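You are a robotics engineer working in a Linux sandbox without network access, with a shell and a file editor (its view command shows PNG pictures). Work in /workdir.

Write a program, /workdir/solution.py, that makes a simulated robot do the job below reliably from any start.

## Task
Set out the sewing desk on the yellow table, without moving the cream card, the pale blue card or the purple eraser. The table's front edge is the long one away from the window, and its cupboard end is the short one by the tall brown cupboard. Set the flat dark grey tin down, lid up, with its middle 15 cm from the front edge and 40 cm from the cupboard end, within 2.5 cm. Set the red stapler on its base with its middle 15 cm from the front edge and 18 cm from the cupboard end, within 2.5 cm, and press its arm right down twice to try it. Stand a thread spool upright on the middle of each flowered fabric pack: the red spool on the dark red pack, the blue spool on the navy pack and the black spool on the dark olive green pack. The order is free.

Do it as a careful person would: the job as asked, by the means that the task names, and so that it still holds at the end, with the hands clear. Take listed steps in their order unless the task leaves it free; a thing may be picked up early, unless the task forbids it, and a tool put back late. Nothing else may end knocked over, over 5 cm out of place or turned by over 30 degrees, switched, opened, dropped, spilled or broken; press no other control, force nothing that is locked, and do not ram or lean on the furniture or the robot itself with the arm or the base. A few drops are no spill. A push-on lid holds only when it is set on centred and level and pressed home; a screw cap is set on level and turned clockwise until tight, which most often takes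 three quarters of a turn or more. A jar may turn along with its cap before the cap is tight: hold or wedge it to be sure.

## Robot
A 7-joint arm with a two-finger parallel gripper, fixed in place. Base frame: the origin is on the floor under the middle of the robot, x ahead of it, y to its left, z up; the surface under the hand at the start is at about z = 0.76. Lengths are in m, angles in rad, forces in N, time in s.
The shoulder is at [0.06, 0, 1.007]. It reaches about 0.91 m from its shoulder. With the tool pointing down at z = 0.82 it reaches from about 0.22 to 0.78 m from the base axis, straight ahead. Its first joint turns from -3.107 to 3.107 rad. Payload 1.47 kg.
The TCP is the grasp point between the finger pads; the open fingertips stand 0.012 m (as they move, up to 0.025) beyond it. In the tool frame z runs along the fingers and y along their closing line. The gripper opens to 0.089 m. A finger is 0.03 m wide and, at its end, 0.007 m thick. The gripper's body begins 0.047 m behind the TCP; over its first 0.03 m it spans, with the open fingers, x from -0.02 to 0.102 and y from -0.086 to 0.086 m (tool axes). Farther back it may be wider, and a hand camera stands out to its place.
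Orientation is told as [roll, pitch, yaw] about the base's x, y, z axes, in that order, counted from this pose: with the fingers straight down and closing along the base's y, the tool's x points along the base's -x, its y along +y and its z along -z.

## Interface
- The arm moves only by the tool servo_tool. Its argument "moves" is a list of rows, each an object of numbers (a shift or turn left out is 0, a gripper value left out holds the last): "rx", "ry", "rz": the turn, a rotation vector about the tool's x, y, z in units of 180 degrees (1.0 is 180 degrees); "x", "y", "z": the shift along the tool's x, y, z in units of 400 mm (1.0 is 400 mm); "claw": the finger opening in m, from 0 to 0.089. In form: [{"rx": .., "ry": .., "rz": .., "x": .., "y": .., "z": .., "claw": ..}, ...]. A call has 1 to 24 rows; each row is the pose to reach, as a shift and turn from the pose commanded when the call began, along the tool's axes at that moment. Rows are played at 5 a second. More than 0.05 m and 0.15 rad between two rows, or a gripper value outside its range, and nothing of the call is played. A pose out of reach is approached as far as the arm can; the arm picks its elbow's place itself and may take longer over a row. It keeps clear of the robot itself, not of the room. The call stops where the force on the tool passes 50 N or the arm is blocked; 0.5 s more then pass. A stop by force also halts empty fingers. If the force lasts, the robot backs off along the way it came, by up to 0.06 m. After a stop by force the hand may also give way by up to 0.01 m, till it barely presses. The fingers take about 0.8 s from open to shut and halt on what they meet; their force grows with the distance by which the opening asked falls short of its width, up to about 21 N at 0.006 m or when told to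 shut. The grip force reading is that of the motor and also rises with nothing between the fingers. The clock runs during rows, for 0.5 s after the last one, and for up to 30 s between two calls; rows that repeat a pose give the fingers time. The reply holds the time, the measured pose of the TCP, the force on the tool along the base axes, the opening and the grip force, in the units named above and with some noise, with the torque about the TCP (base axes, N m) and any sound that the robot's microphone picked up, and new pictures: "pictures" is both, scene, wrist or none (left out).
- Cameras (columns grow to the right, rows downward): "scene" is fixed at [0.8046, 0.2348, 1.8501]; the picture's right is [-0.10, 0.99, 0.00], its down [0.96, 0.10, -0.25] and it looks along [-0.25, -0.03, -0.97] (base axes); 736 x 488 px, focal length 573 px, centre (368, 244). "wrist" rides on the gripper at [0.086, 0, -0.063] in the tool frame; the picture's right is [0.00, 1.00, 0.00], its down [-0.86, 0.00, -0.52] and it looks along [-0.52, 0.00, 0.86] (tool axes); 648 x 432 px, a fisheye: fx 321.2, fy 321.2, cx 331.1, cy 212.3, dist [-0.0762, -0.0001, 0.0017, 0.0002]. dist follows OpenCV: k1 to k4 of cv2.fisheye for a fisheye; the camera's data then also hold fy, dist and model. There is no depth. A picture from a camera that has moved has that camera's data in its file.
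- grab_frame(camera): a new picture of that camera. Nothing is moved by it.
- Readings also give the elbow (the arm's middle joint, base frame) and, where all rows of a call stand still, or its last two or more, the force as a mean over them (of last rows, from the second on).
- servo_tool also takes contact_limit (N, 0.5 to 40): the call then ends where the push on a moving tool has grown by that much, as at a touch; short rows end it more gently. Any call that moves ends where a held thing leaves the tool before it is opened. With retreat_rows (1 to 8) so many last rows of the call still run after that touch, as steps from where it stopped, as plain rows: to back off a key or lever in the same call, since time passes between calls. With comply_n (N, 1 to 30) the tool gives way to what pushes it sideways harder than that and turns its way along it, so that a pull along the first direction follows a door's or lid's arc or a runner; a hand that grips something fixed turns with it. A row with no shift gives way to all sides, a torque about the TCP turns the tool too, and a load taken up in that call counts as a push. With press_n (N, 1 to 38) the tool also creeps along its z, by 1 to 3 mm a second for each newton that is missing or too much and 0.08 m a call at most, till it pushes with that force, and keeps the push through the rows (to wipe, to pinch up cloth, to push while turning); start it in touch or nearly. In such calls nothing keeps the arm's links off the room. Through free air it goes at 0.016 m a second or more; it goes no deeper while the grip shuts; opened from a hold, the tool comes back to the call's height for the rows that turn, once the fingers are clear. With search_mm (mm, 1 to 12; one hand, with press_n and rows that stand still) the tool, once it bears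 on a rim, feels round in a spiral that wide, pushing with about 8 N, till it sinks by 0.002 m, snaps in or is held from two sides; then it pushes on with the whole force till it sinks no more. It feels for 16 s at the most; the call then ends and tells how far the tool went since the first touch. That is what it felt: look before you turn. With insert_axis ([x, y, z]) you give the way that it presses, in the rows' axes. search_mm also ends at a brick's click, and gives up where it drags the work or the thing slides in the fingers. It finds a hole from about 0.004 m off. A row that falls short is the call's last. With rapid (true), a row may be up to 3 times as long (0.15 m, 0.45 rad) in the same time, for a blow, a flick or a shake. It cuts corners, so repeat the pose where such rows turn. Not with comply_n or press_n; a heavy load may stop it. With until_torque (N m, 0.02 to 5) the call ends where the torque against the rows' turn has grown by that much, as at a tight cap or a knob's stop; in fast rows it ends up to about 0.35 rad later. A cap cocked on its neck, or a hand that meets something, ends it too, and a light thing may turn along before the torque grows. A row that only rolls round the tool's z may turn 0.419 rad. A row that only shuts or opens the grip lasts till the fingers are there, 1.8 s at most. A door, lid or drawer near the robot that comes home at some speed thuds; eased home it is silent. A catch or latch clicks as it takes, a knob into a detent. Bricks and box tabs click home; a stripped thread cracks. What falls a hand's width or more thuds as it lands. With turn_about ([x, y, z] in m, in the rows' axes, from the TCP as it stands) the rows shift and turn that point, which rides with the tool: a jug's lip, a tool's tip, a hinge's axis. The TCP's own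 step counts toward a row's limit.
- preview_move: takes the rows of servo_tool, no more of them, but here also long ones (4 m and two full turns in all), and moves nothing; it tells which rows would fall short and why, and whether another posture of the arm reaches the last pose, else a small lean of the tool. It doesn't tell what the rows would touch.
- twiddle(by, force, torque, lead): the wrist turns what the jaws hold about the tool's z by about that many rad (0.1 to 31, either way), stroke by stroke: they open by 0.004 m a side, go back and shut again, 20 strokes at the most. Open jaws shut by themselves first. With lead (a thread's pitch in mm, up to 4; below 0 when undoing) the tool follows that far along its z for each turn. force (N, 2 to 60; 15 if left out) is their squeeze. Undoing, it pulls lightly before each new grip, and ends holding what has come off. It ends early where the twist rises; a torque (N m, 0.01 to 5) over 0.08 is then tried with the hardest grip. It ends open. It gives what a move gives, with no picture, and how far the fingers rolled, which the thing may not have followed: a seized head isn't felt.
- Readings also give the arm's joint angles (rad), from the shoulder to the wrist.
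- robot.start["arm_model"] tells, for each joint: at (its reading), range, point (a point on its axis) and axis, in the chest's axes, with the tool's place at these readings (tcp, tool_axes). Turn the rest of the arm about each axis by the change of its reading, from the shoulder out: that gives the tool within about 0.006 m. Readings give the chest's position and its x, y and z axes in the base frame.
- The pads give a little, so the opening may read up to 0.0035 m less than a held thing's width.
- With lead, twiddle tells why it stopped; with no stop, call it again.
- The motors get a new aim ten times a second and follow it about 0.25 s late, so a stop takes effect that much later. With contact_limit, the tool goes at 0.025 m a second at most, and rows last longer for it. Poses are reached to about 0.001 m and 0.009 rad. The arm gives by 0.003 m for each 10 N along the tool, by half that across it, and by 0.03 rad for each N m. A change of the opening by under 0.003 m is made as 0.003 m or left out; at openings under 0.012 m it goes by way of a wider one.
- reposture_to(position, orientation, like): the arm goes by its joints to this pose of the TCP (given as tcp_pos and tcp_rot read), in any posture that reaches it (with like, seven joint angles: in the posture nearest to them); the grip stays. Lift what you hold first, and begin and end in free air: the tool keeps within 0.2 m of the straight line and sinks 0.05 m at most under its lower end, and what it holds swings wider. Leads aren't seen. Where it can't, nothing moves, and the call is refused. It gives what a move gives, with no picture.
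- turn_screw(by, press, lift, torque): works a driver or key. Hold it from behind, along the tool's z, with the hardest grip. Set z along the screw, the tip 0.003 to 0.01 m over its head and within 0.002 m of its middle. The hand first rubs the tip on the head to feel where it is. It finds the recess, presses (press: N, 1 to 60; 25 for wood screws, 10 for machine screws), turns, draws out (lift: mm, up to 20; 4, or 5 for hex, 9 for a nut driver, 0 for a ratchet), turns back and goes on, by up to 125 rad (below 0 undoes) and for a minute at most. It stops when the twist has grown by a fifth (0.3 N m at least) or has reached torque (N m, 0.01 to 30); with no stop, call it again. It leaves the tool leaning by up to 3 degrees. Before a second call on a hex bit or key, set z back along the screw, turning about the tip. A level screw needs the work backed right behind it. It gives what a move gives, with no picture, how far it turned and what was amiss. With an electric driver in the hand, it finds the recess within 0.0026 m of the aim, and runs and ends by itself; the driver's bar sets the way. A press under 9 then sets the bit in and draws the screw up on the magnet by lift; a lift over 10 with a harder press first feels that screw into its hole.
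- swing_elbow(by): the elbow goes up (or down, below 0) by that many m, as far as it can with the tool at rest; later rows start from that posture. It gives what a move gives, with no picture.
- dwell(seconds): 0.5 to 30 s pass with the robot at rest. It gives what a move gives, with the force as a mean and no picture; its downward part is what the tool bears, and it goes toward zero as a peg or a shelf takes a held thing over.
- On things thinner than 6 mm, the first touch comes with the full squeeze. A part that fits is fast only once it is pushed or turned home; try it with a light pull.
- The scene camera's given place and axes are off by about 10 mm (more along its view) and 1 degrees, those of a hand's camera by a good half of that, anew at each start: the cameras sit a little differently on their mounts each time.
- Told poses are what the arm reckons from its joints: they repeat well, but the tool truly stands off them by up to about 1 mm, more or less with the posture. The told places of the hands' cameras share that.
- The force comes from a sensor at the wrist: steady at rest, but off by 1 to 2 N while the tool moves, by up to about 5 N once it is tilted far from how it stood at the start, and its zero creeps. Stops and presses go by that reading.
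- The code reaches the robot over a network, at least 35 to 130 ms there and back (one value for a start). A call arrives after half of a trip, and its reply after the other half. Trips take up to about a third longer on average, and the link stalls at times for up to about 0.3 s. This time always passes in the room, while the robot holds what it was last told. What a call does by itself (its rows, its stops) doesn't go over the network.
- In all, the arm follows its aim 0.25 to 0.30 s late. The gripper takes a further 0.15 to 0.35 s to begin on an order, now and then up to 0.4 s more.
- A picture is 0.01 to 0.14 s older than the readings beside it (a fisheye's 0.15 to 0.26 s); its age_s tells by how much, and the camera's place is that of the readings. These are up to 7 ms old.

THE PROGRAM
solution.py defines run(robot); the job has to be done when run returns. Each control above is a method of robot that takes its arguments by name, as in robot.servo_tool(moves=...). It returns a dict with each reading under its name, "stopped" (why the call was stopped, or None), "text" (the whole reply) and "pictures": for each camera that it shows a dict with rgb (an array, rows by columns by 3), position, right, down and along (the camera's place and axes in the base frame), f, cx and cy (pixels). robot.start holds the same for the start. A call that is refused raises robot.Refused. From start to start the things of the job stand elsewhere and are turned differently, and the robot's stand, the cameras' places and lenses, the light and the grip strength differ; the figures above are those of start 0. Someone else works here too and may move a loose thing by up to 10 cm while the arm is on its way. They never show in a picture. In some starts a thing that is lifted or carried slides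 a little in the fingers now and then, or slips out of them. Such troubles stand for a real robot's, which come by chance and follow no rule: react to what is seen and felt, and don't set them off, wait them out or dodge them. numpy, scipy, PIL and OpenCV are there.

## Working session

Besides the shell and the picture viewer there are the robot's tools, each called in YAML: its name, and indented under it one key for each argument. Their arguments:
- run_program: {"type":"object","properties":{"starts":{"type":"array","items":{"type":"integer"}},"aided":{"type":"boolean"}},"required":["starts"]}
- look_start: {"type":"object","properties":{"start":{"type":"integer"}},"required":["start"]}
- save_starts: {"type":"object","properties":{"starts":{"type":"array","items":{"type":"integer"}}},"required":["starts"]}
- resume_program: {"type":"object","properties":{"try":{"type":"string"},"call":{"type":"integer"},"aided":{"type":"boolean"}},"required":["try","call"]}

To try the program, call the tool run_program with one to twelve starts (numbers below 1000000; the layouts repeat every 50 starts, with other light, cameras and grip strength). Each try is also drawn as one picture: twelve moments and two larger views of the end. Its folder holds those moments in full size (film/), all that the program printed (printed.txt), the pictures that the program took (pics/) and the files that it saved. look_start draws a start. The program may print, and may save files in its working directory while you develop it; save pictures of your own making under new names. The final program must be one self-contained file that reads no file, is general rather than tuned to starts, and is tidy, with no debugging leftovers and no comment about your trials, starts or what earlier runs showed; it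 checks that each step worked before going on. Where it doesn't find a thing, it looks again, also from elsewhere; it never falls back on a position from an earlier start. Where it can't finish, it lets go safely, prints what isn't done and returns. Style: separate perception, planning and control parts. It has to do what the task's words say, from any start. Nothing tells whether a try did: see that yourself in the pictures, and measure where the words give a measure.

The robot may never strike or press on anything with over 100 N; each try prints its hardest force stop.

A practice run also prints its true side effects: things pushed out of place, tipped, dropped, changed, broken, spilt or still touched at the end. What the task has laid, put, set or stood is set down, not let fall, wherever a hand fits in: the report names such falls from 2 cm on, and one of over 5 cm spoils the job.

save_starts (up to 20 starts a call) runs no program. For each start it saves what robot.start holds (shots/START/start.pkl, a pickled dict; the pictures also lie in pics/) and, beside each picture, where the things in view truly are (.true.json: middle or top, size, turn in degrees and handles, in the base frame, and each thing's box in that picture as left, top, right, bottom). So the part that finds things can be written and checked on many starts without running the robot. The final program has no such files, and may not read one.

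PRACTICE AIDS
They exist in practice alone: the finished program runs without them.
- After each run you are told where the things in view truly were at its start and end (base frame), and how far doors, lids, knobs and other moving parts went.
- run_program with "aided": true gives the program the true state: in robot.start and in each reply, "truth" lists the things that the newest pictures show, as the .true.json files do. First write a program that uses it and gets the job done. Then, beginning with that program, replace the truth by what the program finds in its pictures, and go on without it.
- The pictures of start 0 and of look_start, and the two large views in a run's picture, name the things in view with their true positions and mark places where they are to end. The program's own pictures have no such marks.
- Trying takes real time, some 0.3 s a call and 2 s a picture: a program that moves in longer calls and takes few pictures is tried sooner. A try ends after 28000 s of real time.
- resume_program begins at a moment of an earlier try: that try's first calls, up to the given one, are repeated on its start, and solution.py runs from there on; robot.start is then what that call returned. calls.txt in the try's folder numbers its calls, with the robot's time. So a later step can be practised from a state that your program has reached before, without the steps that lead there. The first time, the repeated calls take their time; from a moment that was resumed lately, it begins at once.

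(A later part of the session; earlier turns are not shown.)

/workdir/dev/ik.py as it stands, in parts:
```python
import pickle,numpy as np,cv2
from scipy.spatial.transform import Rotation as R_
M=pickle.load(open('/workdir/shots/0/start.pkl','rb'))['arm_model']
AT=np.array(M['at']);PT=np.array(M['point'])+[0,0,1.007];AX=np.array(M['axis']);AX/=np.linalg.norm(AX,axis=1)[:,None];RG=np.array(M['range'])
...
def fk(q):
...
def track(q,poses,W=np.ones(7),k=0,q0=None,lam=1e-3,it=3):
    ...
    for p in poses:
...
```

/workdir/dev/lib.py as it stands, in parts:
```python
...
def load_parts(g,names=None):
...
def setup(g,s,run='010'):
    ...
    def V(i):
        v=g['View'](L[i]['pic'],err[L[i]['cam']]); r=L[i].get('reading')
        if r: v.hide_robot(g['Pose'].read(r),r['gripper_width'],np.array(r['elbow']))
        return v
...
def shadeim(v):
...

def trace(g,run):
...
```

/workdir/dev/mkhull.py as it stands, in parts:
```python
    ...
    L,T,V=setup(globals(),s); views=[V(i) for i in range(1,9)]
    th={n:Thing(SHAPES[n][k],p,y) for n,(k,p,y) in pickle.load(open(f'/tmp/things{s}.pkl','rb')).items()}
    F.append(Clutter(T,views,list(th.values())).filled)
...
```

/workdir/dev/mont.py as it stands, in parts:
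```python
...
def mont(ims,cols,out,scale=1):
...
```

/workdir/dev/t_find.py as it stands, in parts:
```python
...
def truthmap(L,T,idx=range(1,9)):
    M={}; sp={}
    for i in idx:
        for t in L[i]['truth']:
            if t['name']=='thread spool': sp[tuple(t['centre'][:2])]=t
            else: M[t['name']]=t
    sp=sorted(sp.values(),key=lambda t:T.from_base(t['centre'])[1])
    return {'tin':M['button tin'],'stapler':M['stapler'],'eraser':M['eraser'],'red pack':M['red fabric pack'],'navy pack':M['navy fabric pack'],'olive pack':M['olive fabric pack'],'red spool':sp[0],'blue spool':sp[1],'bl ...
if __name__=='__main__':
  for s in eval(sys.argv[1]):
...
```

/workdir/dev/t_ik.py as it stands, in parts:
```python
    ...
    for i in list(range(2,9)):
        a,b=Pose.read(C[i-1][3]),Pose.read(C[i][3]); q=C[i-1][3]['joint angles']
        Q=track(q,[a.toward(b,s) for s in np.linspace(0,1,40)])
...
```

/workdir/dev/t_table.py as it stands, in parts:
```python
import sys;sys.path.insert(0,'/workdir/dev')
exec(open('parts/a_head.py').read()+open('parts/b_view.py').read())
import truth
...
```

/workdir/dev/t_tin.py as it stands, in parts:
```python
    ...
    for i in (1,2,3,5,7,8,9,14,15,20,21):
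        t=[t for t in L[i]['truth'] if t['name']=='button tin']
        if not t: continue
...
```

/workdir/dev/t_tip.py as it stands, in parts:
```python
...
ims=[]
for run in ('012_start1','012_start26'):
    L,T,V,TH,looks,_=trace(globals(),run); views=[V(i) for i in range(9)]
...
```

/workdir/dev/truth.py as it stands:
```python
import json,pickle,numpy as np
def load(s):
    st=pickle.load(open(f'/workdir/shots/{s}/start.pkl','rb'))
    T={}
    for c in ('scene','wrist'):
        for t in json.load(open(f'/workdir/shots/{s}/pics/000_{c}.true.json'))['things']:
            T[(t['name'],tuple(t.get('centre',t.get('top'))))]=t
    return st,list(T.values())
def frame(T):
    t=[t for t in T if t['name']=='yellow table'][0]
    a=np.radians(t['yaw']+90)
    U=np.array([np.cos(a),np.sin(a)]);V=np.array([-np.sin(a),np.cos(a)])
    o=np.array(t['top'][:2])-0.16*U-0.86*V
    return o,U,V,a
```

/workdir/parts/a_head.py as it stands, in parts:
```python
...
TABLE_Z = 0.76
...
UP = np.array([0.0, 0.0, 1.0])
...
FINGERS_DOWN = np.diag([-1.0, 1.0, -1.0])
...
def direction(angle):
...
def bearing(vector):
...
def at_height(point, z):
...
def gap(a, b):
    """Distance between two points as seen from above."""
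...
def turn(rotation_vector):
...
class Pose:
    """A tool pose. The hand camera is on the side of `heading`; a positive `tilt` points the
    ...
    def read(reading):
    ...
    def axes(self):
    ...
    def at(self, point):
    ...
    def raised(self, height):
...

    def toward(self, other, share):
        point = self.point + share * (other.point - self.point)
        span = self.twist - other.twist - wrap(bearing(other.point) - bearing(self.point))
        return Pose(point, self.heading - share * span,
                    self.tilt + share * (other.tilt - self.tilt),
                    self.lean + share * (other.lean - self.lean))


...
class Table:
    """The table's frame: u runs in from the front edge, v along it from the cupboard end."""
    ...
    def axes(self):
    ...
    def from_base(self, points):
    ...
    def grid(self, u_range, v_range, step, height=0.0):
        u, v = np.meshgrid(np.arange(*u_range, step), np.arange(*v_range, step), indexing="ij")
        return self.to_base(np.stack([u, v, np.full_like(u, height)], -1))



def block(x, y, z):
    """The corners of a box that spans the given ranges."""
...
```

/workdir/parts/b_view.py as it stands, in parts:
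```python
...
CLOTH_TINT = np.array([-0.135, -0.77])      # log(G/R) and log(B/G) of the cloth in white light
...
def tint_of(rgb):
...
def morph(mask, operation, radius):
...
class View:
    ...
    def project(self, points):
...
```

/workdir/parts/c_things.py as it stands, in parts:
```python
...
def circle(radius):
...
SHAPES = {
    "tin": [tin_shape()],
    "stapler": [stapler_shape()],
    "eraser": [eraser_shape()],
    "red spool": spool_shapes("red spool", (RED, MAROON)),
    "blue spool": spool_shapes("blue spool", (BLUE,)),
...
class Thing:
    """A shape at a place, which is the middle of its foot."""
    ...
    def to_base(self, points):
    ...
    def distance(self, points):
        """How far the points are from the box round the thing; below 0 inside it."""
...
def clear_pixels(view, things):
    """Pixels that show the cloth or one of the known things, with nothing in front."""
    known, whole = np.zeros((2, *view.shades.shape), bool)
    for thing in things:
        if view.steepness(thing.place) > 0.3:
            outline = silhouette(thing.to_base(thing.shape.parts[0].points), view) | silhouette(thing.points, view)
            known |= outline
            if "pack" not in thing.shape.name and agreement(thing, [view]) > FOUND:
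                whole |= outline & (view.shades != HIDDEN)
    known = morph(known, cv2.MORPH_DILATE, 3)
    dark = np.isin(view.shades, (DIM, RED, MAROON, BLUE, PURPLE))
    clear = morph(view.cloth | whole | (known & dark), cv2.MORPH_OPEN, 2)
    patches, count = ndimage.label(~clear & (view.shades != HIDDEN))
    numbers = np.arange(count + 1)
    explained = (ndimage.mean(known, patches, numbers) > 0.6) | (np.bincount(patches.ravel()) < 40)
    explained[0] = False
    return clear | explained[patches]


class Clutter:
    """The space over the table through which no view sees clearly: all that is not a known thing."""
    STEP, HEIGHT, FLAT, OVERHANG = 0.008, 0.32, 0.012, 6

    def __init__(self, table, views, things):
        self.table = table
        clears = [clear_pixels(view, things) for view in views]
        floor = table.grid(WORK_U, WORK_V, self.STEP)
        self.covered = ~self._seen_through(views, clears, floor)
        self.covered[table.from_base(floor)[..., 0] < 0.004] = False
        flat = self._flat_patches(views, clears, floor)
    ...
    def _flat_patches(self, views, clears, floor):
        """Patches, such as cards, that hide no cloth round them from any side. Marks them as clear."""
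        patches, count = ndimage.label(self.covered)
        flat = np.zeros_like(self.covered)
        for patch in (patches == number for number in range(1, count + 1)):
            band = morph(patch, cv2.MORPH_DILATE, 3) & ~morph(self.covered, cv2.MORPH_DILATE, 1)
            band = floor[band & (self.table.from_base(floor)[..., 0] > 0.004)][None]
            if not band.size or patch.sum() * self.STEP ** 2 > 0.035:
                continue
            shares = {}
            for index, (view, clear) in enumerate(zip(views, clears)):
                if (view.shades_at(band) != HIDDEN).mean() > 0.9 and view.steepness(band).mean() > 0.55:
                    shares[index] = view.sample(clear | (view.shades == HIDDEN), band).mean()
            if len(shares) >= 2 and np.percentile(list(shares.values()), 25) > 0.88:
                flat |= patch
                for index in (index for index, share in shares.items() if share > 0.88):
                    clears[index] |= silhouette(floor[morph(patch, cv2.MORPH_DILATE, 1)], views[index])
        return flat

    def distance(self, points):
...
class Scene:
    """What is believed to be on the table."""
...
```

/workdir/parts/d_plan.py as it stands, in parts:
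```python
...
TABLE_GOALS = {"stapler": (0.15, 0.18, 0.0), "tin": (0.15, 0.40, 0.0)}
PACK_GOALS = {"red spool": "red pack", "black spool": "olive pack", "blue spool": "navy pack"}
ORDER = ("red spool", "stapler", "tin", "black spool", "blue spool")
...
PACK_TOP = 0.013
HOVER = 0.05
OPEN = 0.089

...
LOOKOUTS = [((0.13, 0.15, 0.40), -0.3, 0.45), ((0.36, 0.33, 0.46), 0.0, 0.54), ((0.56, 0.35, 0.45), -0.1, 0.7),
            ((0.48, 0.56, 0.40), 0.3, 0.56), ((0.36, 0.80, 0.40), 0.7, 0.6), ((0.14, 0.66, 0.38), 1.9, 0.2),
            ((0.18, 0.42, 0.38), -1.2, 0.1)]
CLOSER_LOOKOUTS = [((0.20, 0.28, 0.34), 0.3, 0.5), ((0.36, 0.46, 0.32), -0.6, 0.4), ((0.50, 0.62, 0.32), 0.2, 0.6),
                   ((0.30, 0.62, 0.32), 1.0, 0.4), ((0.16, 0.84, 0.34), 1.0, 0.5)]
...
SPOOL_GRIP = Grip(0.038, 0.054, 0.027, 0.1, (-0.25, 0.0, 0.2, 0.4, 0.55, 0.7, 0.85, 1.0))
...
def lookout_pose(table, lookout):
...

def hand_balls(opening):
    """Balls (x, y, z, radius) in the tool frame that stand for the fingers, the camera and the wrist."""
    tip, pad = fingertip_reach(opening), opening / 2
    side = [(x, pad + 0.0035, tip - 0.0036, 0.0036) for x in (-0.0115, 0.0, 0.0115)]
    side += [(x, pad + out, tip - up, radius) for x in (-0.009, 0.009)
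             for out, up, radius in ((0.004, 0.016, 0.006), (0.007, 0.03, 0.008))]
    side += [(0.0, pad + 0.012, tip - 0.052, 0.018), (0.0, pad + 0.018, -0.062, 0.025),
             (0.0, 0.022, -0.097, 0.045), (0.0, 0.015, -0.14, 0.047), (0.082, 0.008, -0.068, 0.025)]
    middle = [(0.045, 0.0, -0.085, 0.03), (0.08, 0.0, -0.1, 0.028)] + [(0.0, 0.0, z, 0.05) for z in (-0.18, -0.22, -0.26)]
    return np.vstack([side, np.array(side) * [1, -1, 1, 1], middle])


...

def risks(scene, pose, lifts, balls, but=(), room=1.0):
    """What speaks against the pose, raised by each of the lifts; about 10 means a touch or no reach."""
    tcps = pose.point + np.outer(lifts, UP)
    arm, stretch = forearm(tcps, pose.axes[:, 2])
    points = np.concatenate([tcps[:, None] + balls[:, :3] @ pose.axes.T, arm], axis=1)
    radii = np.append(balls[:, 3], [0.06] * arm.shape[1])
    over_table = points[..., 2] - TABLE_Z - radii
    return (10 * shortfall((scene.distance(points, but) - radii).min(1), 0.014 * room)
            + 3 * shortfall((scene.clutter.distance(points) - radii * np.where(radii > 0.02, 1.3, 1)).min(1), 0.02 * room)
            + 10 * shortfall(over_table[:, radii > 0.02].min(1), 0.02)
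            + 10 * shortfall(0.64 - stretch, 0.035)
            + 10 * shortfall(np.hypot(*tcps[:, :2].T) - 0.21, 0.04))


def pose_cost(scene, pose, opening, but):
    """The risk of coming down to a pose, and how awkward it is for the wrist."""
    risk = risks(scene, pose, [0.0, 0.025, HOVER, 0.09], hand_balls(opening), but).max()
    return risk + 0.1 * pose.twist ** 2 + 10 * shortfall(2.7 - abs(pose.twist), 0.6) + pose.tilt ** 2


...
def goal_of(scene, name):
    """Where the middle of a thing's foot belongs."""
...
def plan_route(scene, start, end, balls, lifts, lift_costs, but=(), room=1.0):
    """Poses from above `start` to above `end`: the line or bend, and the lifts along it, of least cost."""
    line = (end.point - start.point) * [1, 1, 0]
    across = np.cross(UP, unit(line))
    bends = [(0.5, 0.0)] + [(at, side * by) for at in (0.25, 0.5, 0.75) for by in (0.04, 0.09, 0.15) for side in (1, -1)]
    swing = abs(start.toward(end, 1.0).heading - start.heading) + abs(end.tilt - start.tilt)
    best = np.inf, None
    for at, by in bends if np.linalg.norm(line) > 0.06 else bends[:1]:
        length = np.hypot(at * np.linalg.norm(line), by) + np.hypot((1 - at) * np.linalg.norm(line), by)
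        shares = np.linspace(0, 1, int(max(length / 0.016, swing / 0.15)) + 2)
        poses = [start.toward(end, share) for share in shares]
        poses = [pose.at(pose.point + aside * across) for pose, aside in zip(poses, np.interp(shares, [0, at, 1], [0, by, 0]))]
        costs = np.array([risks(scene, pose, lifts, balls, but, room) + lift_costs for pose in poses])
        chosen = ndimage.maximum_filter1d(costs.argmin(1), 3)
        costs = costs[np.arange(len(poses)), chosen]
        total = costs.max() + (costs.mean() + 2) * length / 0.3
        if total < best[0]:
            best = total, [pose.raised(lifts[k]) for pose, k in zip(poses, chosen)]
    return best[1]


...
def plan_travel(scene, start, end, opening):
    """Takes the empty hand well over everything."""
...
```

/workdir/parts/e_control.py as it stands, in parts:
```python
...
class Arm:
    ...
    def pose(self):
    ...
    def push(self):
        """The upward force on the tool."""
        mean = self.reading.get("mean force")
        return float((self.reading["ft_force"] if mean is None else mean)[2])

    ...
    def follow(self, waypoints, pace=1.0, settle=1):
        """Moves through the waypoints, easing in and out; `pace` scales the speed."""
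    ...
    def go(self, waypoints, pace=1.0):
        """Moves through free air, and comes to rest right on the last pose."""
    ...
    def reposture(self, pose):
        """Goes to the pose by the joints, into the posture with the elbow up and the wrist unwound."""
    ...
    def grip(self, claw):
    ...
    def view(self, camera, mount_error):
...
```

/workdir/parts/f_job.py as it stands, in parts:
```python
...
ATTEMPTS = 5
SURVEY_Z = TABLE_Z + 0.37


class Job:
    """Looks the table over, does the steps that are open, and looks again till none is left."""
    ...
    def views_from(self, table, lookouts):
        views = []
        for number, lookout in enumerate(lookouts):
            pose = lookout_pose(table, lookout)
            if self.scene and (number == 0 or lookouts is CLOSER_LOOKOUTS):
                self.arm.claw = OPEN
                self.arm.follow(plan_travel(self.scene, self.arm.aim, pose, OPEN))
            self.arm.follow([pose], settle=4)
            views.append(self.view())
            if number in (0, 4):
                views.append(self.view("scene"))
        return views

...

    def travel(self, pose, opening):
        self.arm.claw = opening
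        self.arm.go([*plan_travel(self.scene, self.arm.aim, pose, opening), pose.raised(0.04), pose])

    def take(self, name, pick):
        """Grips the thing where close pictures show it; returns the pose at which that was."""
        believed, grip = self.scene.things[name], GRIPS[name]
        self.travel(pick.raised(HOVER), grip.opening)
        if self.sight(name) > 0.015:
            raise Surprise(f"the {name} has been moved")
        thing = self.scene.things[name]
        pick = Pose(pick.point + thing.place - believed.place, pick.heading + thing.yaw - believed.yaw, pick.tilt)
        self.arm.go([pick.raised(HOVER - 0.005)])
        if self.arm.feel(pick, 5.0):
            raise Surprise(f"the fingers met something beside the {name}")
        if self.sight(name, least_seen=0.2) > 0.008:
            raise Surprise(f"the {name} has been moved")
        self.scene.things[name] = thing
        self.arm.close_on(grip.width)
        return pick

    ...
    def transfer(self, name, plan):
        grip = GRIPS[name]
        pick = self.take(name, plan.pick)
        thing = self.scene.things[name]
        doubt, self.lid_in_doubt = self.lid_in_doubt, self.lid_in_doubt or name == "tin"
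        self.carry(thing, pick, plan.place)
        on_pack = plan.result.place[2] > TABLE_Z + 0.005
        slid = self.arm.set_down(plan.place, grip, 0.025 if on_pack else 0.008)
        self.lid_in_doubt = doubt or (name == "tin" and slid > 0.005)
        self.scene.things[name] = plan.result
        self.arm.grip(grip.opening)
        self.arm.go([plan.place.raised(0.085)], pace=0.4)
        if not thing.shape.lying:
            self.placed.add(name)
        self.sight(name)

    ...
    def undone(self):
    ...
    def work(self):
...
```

View /workdir/dev/m.png

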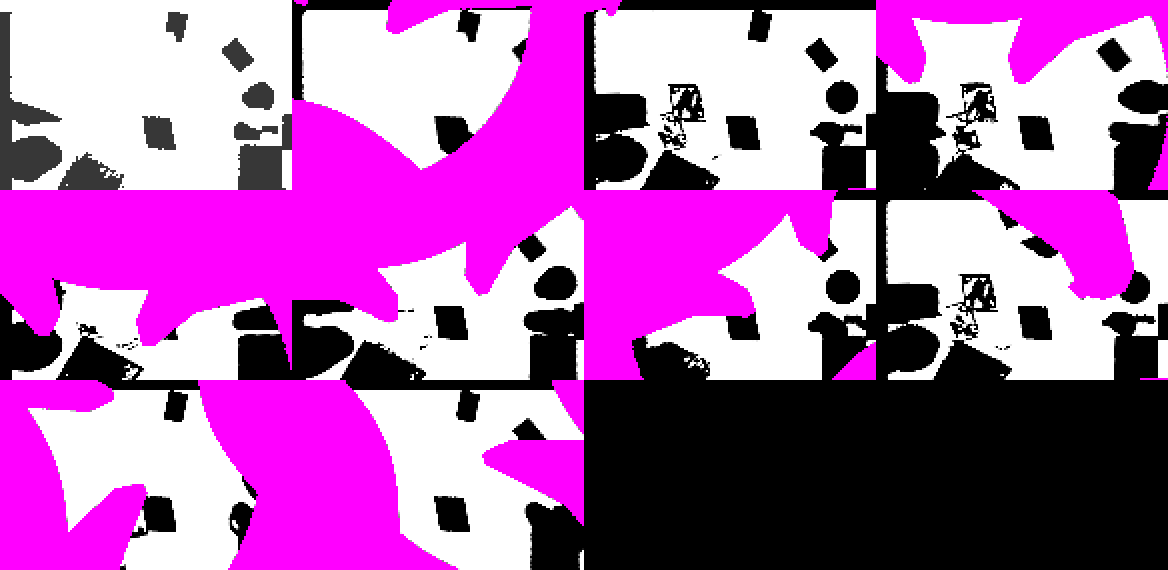

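```bash
cd /workdir; python3 - <<'E'
import re
p='parts/c_things.py'; s=open(p).read()
s=s.replace("""    clear = morph(view.cloth | whole | (known & dark), cv2.MORPH_OPEN, 2)
""","""    clear = view.cloth | whole | (known & dark)
    glints = known & ~morph(morph(~clear, cv2.MORPH_OPEN, 3), cv2.MORPH_DILATE, 2)
    clear = morph(clear | glints, cv2.MORPH_OPEN, 2)
""")
s=s.replace("0.008, 0.32, 0.012, 6","0.008, 0.32, 0.012, 10")
s=s.replace("np.percentile(list(shares.values()), 25) > 0.88","np.percentile(list(shares.values()), 25) > 0.8").replace("if share > 0.88","if share > 0.8")
open(p,'w').write(s)
E
cat > dev/t_red.py <<'E'
import sys;sys.path.insert(0,'/workdir/dev')
from lib import *
load_parts(globals(),'abcd')
w=np.random.default_rng(0).dirichlet([.4,.4,.4],3000); KIT=w@np.array([[436,272,176],[445,150,280],[425,170,20]])/1000
ims=[]
for run in ('012_start1','012_start26'):
    L,T,V,TH,looks,_=trace(globals(),run); views=[V(i) for i in range(9)]; th=TH()
    C=Clutter(T,views,list(th.values())); sc=Scene(T,th,C); K=T.to_base(KIT)
    g=goal_of(sc,'red spool'); grip=SPOOL_GRIP;B=hand_balls(grip.opening)
    for tilt in (.4,.55,.7,.85,1.0):
      o=[]
      for h in np.radians([0,-15,-30,-45,-60,-75,-90]):
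        p=grip.pose(g,h+T.angle,tilt); ps=[p,p.raised(.025),p.at(p.point-.05*p.axes[:,2]),p.at(p.point-.1*p.axes[:,2])]
        d=min((C.distance(q.to_base(B[:,:3]))-B[:,3]).min() for q in ps)
        tr=min((np.linalg.norm(q.to_base(B[:,:3])[:,None]-K,axis=-1).min(1)-B[:,3]).min() for q in ps)
        o.append(f"h{np.degrees(h):.0f} d{d*1000:3.0f} T{tr*1000:3.0f}")
      print(tilt,' | '.join(o))
    f=C.filled
    im=np.hstack([np.repeat(np.uint8(255-200*f[:,:60,k])[...,None],3,2) for k in (5,12,17,22,29)]); im=cv2.resize(im,None,fx=4,fy=4,interpolation=0)
    for k in range(5): cv2.circle(im,(k*240+int((.27+.044)/.002),int((.436+.044)/.002)),2,(255,0,0),-1); cv2.circle(im,(k*240+int((.305+.044)/.002),int((.485+.044)/.002)),3,(0,0,255),-1)
    ims.append(im)
mont(ims,1,'dev/m.png',1)
E
python3 dev/t_red.py
```

```text
0.4 h0 d-34 T-29 | h-15 d-23 T-20 | h-30 d-12 T-10 | h-45 d-14 T  1 | h-60 d-18 T 11 | h-75 d-17 T 22 | h-90 d-17 T 16
0.55 h0 d-29 T-26 | h-15 d-16 T-14 | h-30 d -3 T -2 | h-45 d -7 T 11 | h-60 d-10 T 23 | h-75 d -9 T 25 | h-90 d-10 T 16
0.7 h0 d-21 T-18 | h-15 d -6 T -4 | h-30 d  7 T 10 | h-45 d  5 T 23 | h-60 d  4 T 28 | h-75 d  4 T 23 | h-90 d -1 T 18
0.85 h0 d-14 T -8 | h-15 d  2 T  7 | h-30 d 15 T 22 | h-45 d 16 T 27 | h-60 d 17 T 26 | h-75 d 18 T 25 | h-90 d  2 T 26
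1.0 h0 d-10 T  1 | h-15 d  7 T 15 | h-30 d 19 T 22 | h-45 d 19 T 25 | h-60 d 19 T 28 | h-75 d 19 T 32 | h-90 d  6 T 36
0.4 h0 d-36 T-28 | h-15 d-19 T-19 | h-30 d -9 T -9 | h-45 d -8 T  2 | h-60 d-12 T 13 | h-75 d-11 T 23 | h-90 d-10 T 17
0.55 h0 d-25 T-25 | h-15 d-14 T-13 | h-30 d -1 T -1 | h-45 d -4 T 12 | h-60 d -5 T 24 | h-75 d -4 T 26 | h-90 d -5 T 17
0.7 h0 d-21 T-18 | h-15 d -5 T -3 | h-30 d  9 T 10 | h-45 d  8 T 24 | h-60 d  9 T 29 | h-75 d 10 T 24 | h-90 d -1 T 19
0.85 h0 d-11 T -8 | h-15 d  4 T  8 | h-30 d 21 T 22 | h-45 d 18 T 28 | h-60 d 18 T 27 | h-75 d 15 T 27 | h-90 d  2 T 27
1.0 h0 d -6 T  2 | h-15 d  9 T 16 | h-30 d 20 T 23 | h-45 d 18 T 26 | h-60 d 18 T 30 | h-75 d 17 T 34 | h-90 d  6 T 38
```

View /workdir/dev/m.png

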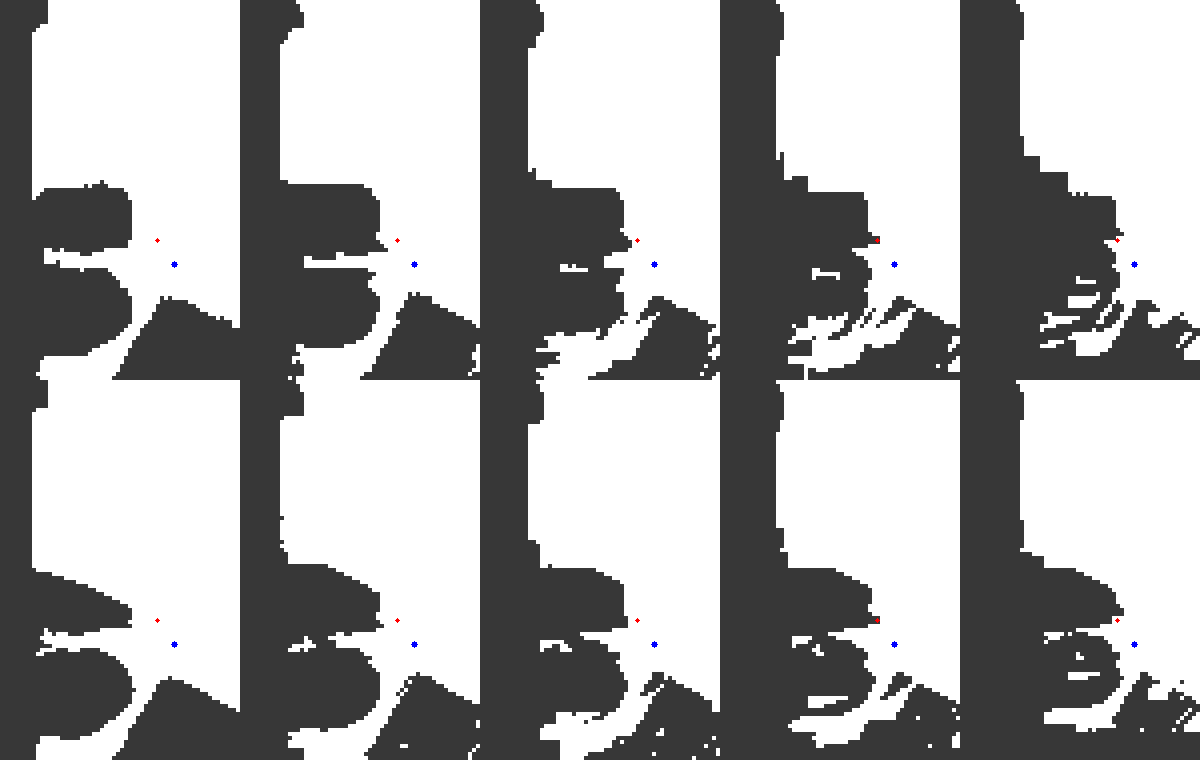

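```bash
cd /workdir; cat > /tmp/bx.py <<'E'
import sys;sys.path.insert(0,'/workdir/dev')
from lib import *
load_parts(globals(),'abcd')
ims=[]
for run in ('012_start26','012_start1'):
  L,T,V,TH,looks,_=trace(globals(),run)
  for i in (1,2,4):
    v=V(i); x,y=map(int,v.project(T.to_base([.37,.19,.05]))); im=np.uint8(np.clip(v.colour*150,0,255)); t=tint_of(cv2.GaussianBlur(v.colour*150,(0,0),1))[...,1]-CLOTH_TINT[1]
    tt=cv2.applyColorMap(np.uint8(np.clip(t/0.8+.2,0,1)*255),cv2.COLORMAP_TURBO)[...,::-1]
    for a in (im,shadeim(v),tt): ims.append(np.pad(a,((70,70),(70,70),(0,0)))[y:y+140,x:x+140])
mont(ims,9,'dev/m.png',1.1)
E
python3 /tmp/bx.py
```

```text
(no output)
```

View /workdir/dev/m.png

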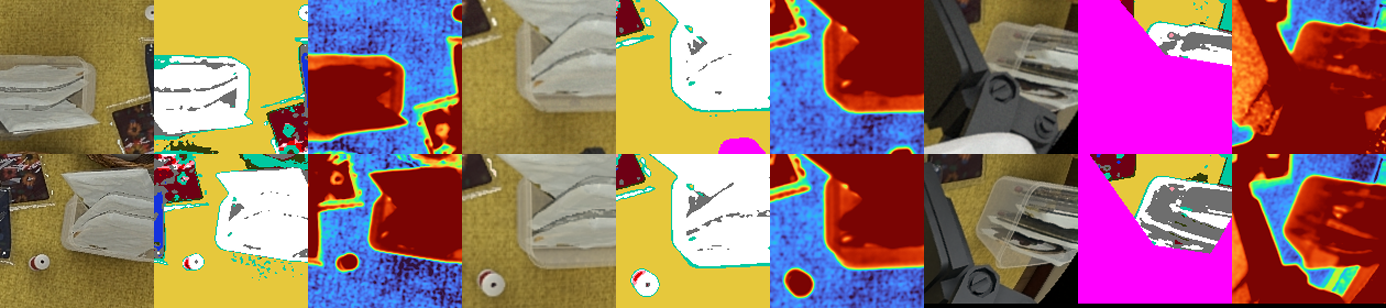

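```bash
cd /workdir; python3 - <<'E'
p='parts/c_things.py'; s=open(p).read()
s=s.replace("""    numbers = np.arange(count + 1)
    explained = (ndimage.mean(known, patches, numbers) > 0.6) | (np.bincount(patches.ravel()) < 40)
    explained[0] = False
    return clear | explained[patches]
""","""    explained = ndimage.mean(known, patches, np.arange(count + 1)) > 0.6
    specks = np.bincount(patches.ravel()) < 40
    return clear | (patches > 0) & (specks[patches] | explained[patches] & known)
""")
open(p,'w').write(s)
E
cat > dev/t_hull.py <<'E'
import sys;sys.path.insert(0,'/workdir/dev')
from lib import *
load_parts(globals(),'abc')
ims=[]
for s in eval(sys.argv[1]):
    if isinstance(s,int):
        L,T,V=setup(globals(),s); views=[V(i) for i in range(1,9)]
        th={n:Thing(SHAPES[n][k],p,y) for n,(k,p,y) in pickle.load(open(f'/tmp/things{s}.pkl','rb')).items()}
    else:
        L,T,V,TH,looks,_=trace(globals(),s); views=[V(i) for i in range(looks[0]+1)]; th=TH()
    C=Clutter(T,views,list(th.values()))
    H=(C.filled*np.arange(1,C.filled.shape[2]+1)).max(-1)*C.STEP
    im=cv2.applyColorMap(np.uint8(np.clip((H/0.32)*255,0,255)),cv2.COLORMAP_TURBO)[...,::-1].copy(); im[H==0]=230; im[C.covered]//=2
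    im=cv2.resize(im,None,fx=3,fy=3,interpolation=cv2.INTER_NEAREST)
    f=lambda P:np.int32((T.from_base(P)[...,1::-1]+0.04+.004)/.008*3)
    for t in th.values(): cv2.polylines(im,[cv2.convexHull(f(t.points))],True,(0,0,0),1)
    cv2.putText(im,f"{s} v={T.from_base(np.zeros(3))[1]:.2f}",(60,15),0,.5,(0,0,0),1)
    ims.append(im)
mont(ims,3,'dev/m.png',1)
E
python3 dev/t_hull.py "['012_start1','012_start26',0,3,6,7,8,11,13]"
```

```text
(no output)
```

View /workdir/dev/m.png

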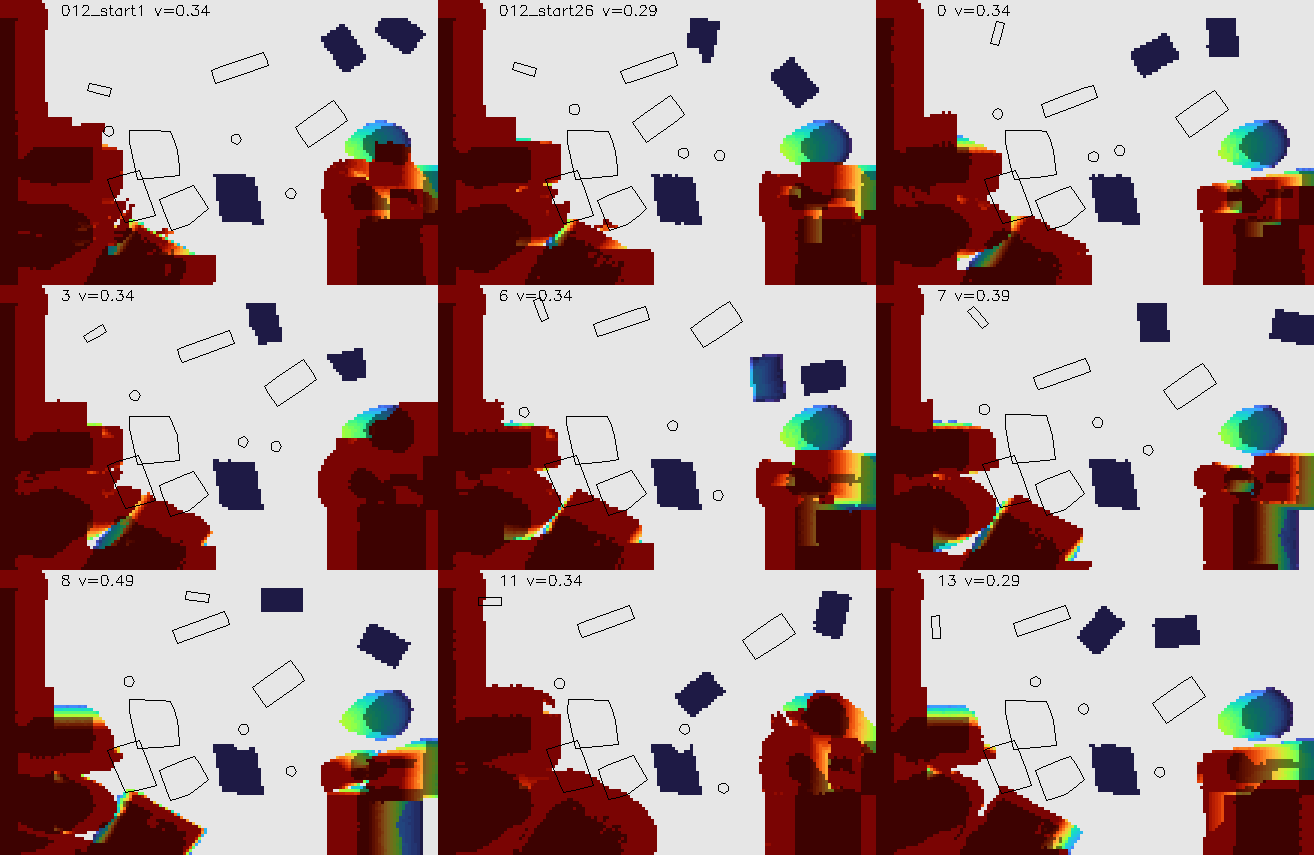

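```bash
cd /workdir; python3 - <<'E'
p='parts/a_head.py'; s=open(p).read()
s=s.replace("""    def toward(self, other, share):""","""    def backed(self, distance):
        return self.at(self.point - distance * self.axes[:, 2])

    def toward(self, other, share):""")
s=s.replace("np.full_like(u, height)], -1))\n\n\n\n","np.full_like(u, height)], -1))\n\n\n")
open(p,'w').write(s)

p='parts/d_plan.py'; s=open(p).read()
s=s.replace('''def risks(scene, pose, lifts, balls, but=(), room=1.0):
    """What speaks against the pose, raised by each of the lifts; about 10 means a touch or no reach."""
    tcps = pose.point + np.outer(lifts, UP)
''','''def risks(scene, pose, shifts, balls, but=(), room=1.0):
    """What speaks against the pose, moved by each of the shifts; about 10 means a touch or no reach."""
    tcps = pose.point + shifts
''')
s=s.replace('''    """The risk of coming down to a pose, and how awkward it is for the wrist."""
    risk = risks(scene, pose, [0.0, 0.025, HOVER, 0.09], hand_balls(opening), but).max()
''','''    """The risk of coming to a pose and of leaving it, and how awkward it is for the wrist."""
    way = [pose, pose.raised(0.025), pose.backed(0.025), pose.backed(HOVER), pose.backed(CLEAR),
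           pose.backed(CLEAR).raised(0.05)]
    risk = risks(scene, pose, [each.point - pose.point for each in way], hand_balls(opening), but).max()
''')
s=s.replace("risks(scene, pose, lifts, balls, but, room)","risks(scene, pose, np.outer(lifts, UP), balls, but, room)")
s=s.replace("HOVER = 0.05\n","HOVER, CLEAR = 0.05, 0.1     # how far back along the fingers the hand takes a close look, and is clear\nREST_Z = TABLE_Z + 0.38\n")
s=s.replace('''def hand_balls(''','''def rest_pose(pose):
    """A pose high up and near the robot, on the side of the given one, where the arm may change its posture."""
    return Pose(at_height(0.38 * direction(bearing(pose.point)), REST_Z), pose.heading, min(pose.tilt, 0.45))


def hand_balls(''')
open(p,'w').write(s)

p='parts/f_job.py'; s=open(p).read()
s=s.replace("SURVEY_Z = TABLE_Z + 0.37\n","").replace("SURVEY_Z","REST_Z")
s=s.replace('''            if self.scene and (number == 0 or lookouts is CLOSER_LOOKOUTS):
                self.arm.claw = OPEN
                self.arm.follow(plan_travel(self.scene, self.arm.aim, pose, OPEN))
''','''            if self.scene and number == 0:
                self.unwind(pose)
            if self.scene and (number == 0 or lookouts is CLOSER_LOOKOUTS):
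                self.arm.claw = OPEN
                self.arm.follow(plan_travel(self.scene, self.arm.aim, pose, OPEN))
''')
s=s.replace('''    def travel(self, pose, opening):
        self.arm.claw = opening
        self.arm.go([*plan_travel(self.scene, self.arm.aim, pose, opening), pose.raised(0.04), pose])
''','''    def unwind(self, goal):
        """Draws the hand in and gives the arm a fresh posture for the way to the goal."""
        self.arm.follow(plan_travel(self.scene, self.arm.aim, rest_pose(self.arm.aim), self.arm.claw))
        self.arm.reposture(rest_pose(goal))

    def travel(self, pose, opening):
        self.arm.claw = opening
        above = pose.backed(CLEAR - HOVER)
        self.arm.go([*plan_travel(self.scene, self.arm.aim, above, opening), above, pose])
''')
s=s.replace("        self.travel(pick.raised(HOVER), grip.opening)","        self.unwind(pick)\n        self.travel(pick.backed(HOVER), grip.opening)")
s=s.replace("pick.raised(HOVER - 0.005)","pick.backed(HOVER - 0.005)").replace("plan.place.raised(0.085)","plan.place.backed(CLEAR)")
open(p,'w').write(s)
E
cat > dev/sim.py <<'E'
import sys;sys.path.insert(0,'/workdir/dev')
from lib import *
from ik import *
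import truth as TR
load_parts(globals())
if len(sys.argv)>2: exec(open(sys.argv[2]).read())
np.set_printoptions(linewidth=200,precision=2,suppress=True)
def mkclutter(T,f):
    C=Clutter.__new__(Clutter);C.table=T;C.filled=f
    C.distances=ndimage.distance_transform_edt(np.pad(~f,[(0,0),(0,0),(0,20)],constant_values=True))*.008; return C
if not os.path.exists('/tmp/h26.pkl'):
    L,T,V,TH,looks,_=trace(globals(),'012_start26'); f=Clutter(T,[V(i) for i in range(9)],list(TH().values())).filled; f[:36,70:]=False; pickle.dump(f,open('/tmp/h26.pkl','wb'))
H26=pickle.load(open('/tmp/h26.pkl','rb')); TIGHT=pickle.load(open('/workdir/dev/hulls.pkl','rb'))['tight'].copy()
TIGHT[:43,:9]=False; TIGHT[45:61,5:32,:11]=True; TIGHT[:,:,36:]&=(np.arange(TIGHT.shape[0])>70)[:,None,None]
w=np.random.default_rng(0).dirichlet([.4,.4,.4],6000); K=((w@np.array([[436,272,176],[445,150,280],[425,170,20]])+[40,40,0])/8).round().astype(int); TIGHT[tuple(K.T)]=True
def layout(s):
    st,tr=TR.load(s); o,U,V,a=TR.frame(tr); T=Table(np.append(o,.76),a); th={}
    for n,p,y in (('red pack',(.485,.305,0),.3),('navy pack',(.373,.372,.004),0.1),('olive pack',(.525,.456,0),.35)): th[n]=Thing(SHAPES[n][0],T.to_base(p),a+y-np.pi/2)
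    sp=[]
    for t in tr:
        n={'button tin':'tin','stapler':'stapler','eraser':'eraser'}.get(t['name'])
        if n: th[n]=Thing(SHAPES[n][0],at_height(t['centre'],.76),np.radians(t['yaw'])+np.pi*(n=='stapler'))
        if t['name']=='thread spool' and all(gap(t['centre'],x)>.01 for x in sp): sp.append(at_height(t['centre'],.76))
    sp.sort(key=lambda p:T.from_base(p)[1])
    if len(sp)==3:
        for n,p in zip(('red spool','blue spool','black spool'),sp): th[n]=Thing(SHAPES[n][0],p,0)
    return st,T,th
class Fake:
    class Refused(Exception): pass
    def __init__(s,st,T):
        s.q=np.array(st['joint angles']);s.T=T;s.C=mkclutter(T,TIGHT);s.t=0;s.claw=.089;s.start=s.read();s.cmd=fk(s.q)[:2];s.stat={};s.tag='survey'
    def read(s):
        x,R,J,P=fk(s.q); e=Rotation.from_matrix(R@FINGERS_DOWN).as_euler('xyz')
        return {'tcp_pos':x,'tcp_rot':e,'gripper_width':max(s.claw,.03),'stopped':None,'joint angles':s.q.copy(),'ft_force':[0,0,0],'elbow':P[3],'t':s.t}
    def note(s,err):
        x,R,J,P=fk(s.q); B=hand_balls(s.claw); d=s.stat.setdefault(s.tag,dict(m=9,mj=0,c=9,a=9,e=0,q5=0,lo=9))
        m=np.minimum(s.q-RG[:,0],RG[:,1]-s.q)
        if m.min()<d['m']: d['m'],d['mj']=m.min(),m.argmin()+1
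        big=B[B[:,3]>.015]; d['c']=min(d['c'],(s.C.distance(x+big[:,:3]@R.T)-big[:,3]).min())
        A=np.vstack([np.linspace(P[3],P[5],6),[x-.247*R[:,2]]]); d['a']=min(d['a'],(s.C.distance(A)-.06).min()); d['lo']=min(d['lo'],A[:,2].min()-.06-.76)
        d['e']=max(d['e'],err); d['q5']=max(d['q5'],abs(s.q[4]))
    def servo_tool(s,moves,**k):
        x0,R0=s.cmd; prev=(x0,R0)
        for m in moves:
            x=x0+R0@(np.array([m['x'],m['y'],m['z']])*.4); R=R0@turn(np.array([m['rx'],m['ry'],m['rz']])*np.pi); s.claw=m['claw'] or .03
            assert np.linalg.norm(x-prev[0])<.05 and np.linalg.norm(cv2.Rodrigues(R@prev[1].T)[0])<.15
            class P: point=x;axes=R
            s.q=track(s.q,[P],it=6,lam=.01)[-1]; y,S=fk(s.q)[:2]; s.note(np.linalg.norm(y-x)+.1*np.abs(S-R).max()); prev=(x,R); s.t+=.2
        s.cmd=prev; s.t+=.6; return s.read()
    def reposture_to(s,position,orientation,like):
        p=Pose(np.array(position),orientation[2]+np.pi,orientation[1],orientation[0]); s.q=track(like,[p],it=60)[-1]; s.cmd=(p.point,p.axes); s.t+=4; return s.read()
def sim(s):
    st,T,th=layout(s)
    if len(th)<9: return f'{s} incomplete'
    R=Fake(st,T); job=Job(R); out=[]
    job.view=lambda *a:None; job.sight=lambda *a,**k:0
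    job.arm.set_down=lambda place,*a,**k:(job.arm.go([place]),0)[1]; job.arm.press=lambda *a,**k:.02; job.arm.close_on=lambda w:job.arm.grip(w); job.arm.lower_till=lambda *a,**k:True
    def look():
        R.tag='survey'
        if not job.scene: job.arm.reposture(rest_pose(lookout_pose(T,LOOKOUTS[0])))
        job.views_from(T,LOOKOUTS); job.scene=job.scene or Scene(T,th,mkclutter(T,H26))
    job.look_over=look
    tr=job.transfer
    def transfer(n,p):
        R.tag=n; R.info=getattr(R,'info',{}); R.info[n]=f"c{p.cost:.0f} t{p.pick.tilt} {p.pick.twist:.1f},{p.place.twist:.1f}"; tr(n,p)
    job.transfer=transfer
    import io,contextlib; b=io.StringIO()
    with contextlib.redirect_stdout(b): job.work()
    for n,d in R.stat.items():
        bad=d['m']<.1 or d['c']<.008 or d['a']<.015 or d['e']>.004 or d['lo']<.06 or (n!='survey' and float(R.info[n].split()[0][1:])>7)
        if bad or os.environ.get('ALL'): out.append(f"{n[:5]} {R.info.get(n,'')} m{d['m']:.2f}@{d['mj']} hand{d['c']*1000:.0f} arm{d['a']*1000:.0f} lo{d['lo']*1000:.0f} e{d['e']*1000:.0f} q5 {d['q5']:.1f}")
    return f"{s} {T.from_base(np.zeros(3))[:2]} t{R.t:.0f} {b.getvalue().count('again') or ''} {job.undone() or ''} "+' | '.join(out)
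if __name__=='__main__':
    import multiprocessing as mp
    cv2.setNumThreads(0)
    with mp.Pool(2) as P:
        for r in P.imap(sim,eval(sys.argv[1])): print(r,flush=True)
E
export OMP_NUM_THREADS=1 OPENBLAS_NUM_THREADS=1; time python3 dev/sim.py "range(0,12)"
```

```text
0 [-0.29  0.34] t469 5 ['placing the red spool'] surve  m0.00@1 hand-30 arm-27 lo28 e587 q5 1.8 | red s c2 t0.85 0.4,-1.0 m0.00@1 hand-28 arm78 lo125 e167 q5 1.5
1 [-0.24  0.34] t212   tin c1 t0.45 1.4,0.4 m0.06@4 hand54 arm122 lo189 e0 q5 1.9 | black c1 t0.55 0.0,0.1 m0.10@4 hand53 arm116 lo149 e0 q5 0.6
2 [-0.19  0.34] t262 1  surve  m0.01@4 hand77 arm168 lo284 e0 q5 0.8 | tin c0 t0.0 0.3,0.3 m0.00@4 hand56 arm142 lo178 e63 q5 1.3
3 [-0.29  0.34] t209   
4 [-0.24  0.34] t467 5 ['placing the red spool'] surve  m0.00@1 hand-47 arm-53 lo-70 e664 q5 1.9 | red s c2 t0.85 0.3,-1.0 m0.00@1 hand12 arm104 lo117 e18 q5 1.4
5 [-0.24  0.29] t463 5 ['placing the red spool'] surve  m0.00@6 hand10 arm144 lo-85 e901 q5 1.8 | red s c2 t0.85 -0.1,-1.1 m0.03@4 hand4 arm132 lo91 e28 q5 1.6 | tin c12 t0.45 1.4,0.2 m0.08@4 hand46 arm158 lo189 e0 q5 2.1
6 [-0.29  0.34] t469 5 ['placing the red spool'] surve  m0.00@6 hand18 arm173 lo140 e406 q5 1.7 | red s c3 t1.0 -0.0,-1.0 m0.25@4 hand7 arm120 lo52 e84 q5 1.6 | black c9 t1.0 0.1,0.1 m0.68@2 hand29 arm102 lo48 e0 q5 0.1
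7 [-0.24  0.39] t202   
8 [-0.29  0.49] t465 5 ['placing the red spool'] surve  m0.00@1 hand-22 arm17 lo231 e514 q5 2.2 | red s c2 t0.85 0.3,-0.8 m0.00@1 hand-25 arm5 lo115 e416 q5 1.0
9 [-0.24  0.29] t210   tin c5 t0.45 1.4,0.2 m0.08@4 hand63 arm140 lo189 e0 q5 2.1
10 [-0.19  0.29] t272 1  surve  m0.00@1 hand12 arm164 lo250 e251 q5 2.8 | red s c2 t0.85 -1.1,-1.1 m0.00@1 hand20 arm47 lo129 e69 q5 1.4
11 [-0.24  0.34] t468 5 ['placing the red spool'] surve  m0.00@1 hand-17 arm148 lo259 e133 q5 3.0 | red s c2 t0.85 0.4,-1.0 m0.00@1 hand16 arm97 lo125 e20 q5 1.4/workdir/dev/ik.py:21: RuntimeWarning: divide by zero encountered in scalar divide
  q=np.clip(q+dq*min(1,.15/np.abs(dq).max()),RG[:,0],RG[:,1])
/workdir/dev/ik.py:21: RuntimeWarning: divide by zero encountered in scalar divide
  q=np.clip(q+dq*min(1,.15/np.abs(dq).max()),RG[:,0],RG[:,1])

real	1m52.104s
user	3m29.326s
sys	0m0.547s
```

```bash
cd /workdir; python3 - <<'E'
s=open('dev/ik.py').read()
s=s.replace("""            dq=Ji@e
""","""            dq=Ji@e
            free=~(((q+dq<RG[:,0])&(dq<0))|((q+dq>RG[:,1])&(dq>0)))
            if not free.all():
                dl=np.where(free,0,np.clip(q+dq,RG[:,0],RG[:,1])-q); Jf=J*free; dq=dl+Jf.T@np.linalg.solve(Jf@Jf.T+lam**2*np.eye(6),e-J@dl)
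""").replace("np.abs(dq).max())","(np.abs(dq).max()+1e-9))")
open('dev/ik.py','w').write(s)
s=open('dev/sim.py').read()
s=s.replace("prev=(x,R); s.t+=.2","prev=(x,R); s.t+=.2\n            if os.environ.get('TAG')==s.tag and np.abs(s.q-getattr(s,'lq',0)).max()>.25: s.lq=s.q; print(round(s.t),s.T.from_base(y),'tw %.2f tilt %.2f'%(Pose.read(s.read()).twist,Pose.read(s.read()).tilt),s.q,fk(s.q)[3][3])")
open('dev/sim.py','w').write(s)
E
export OMP_NUM_THREADS=1 OPENBLAS_NUM_THREADS=1; TAG="red spool" python3 dev/sim.py "[0]" | head -50
```

```text
0 [-0.29  0.34] t469 5 ['placing the red spool'] surve  m0.00@1 hand-25 arm124 lo216 e164 q5 2.8 | red s c2 t0.85 0.4,-1.0 m0.00@1 hand-25 arm101 lo125 e124 q5 1.3
```

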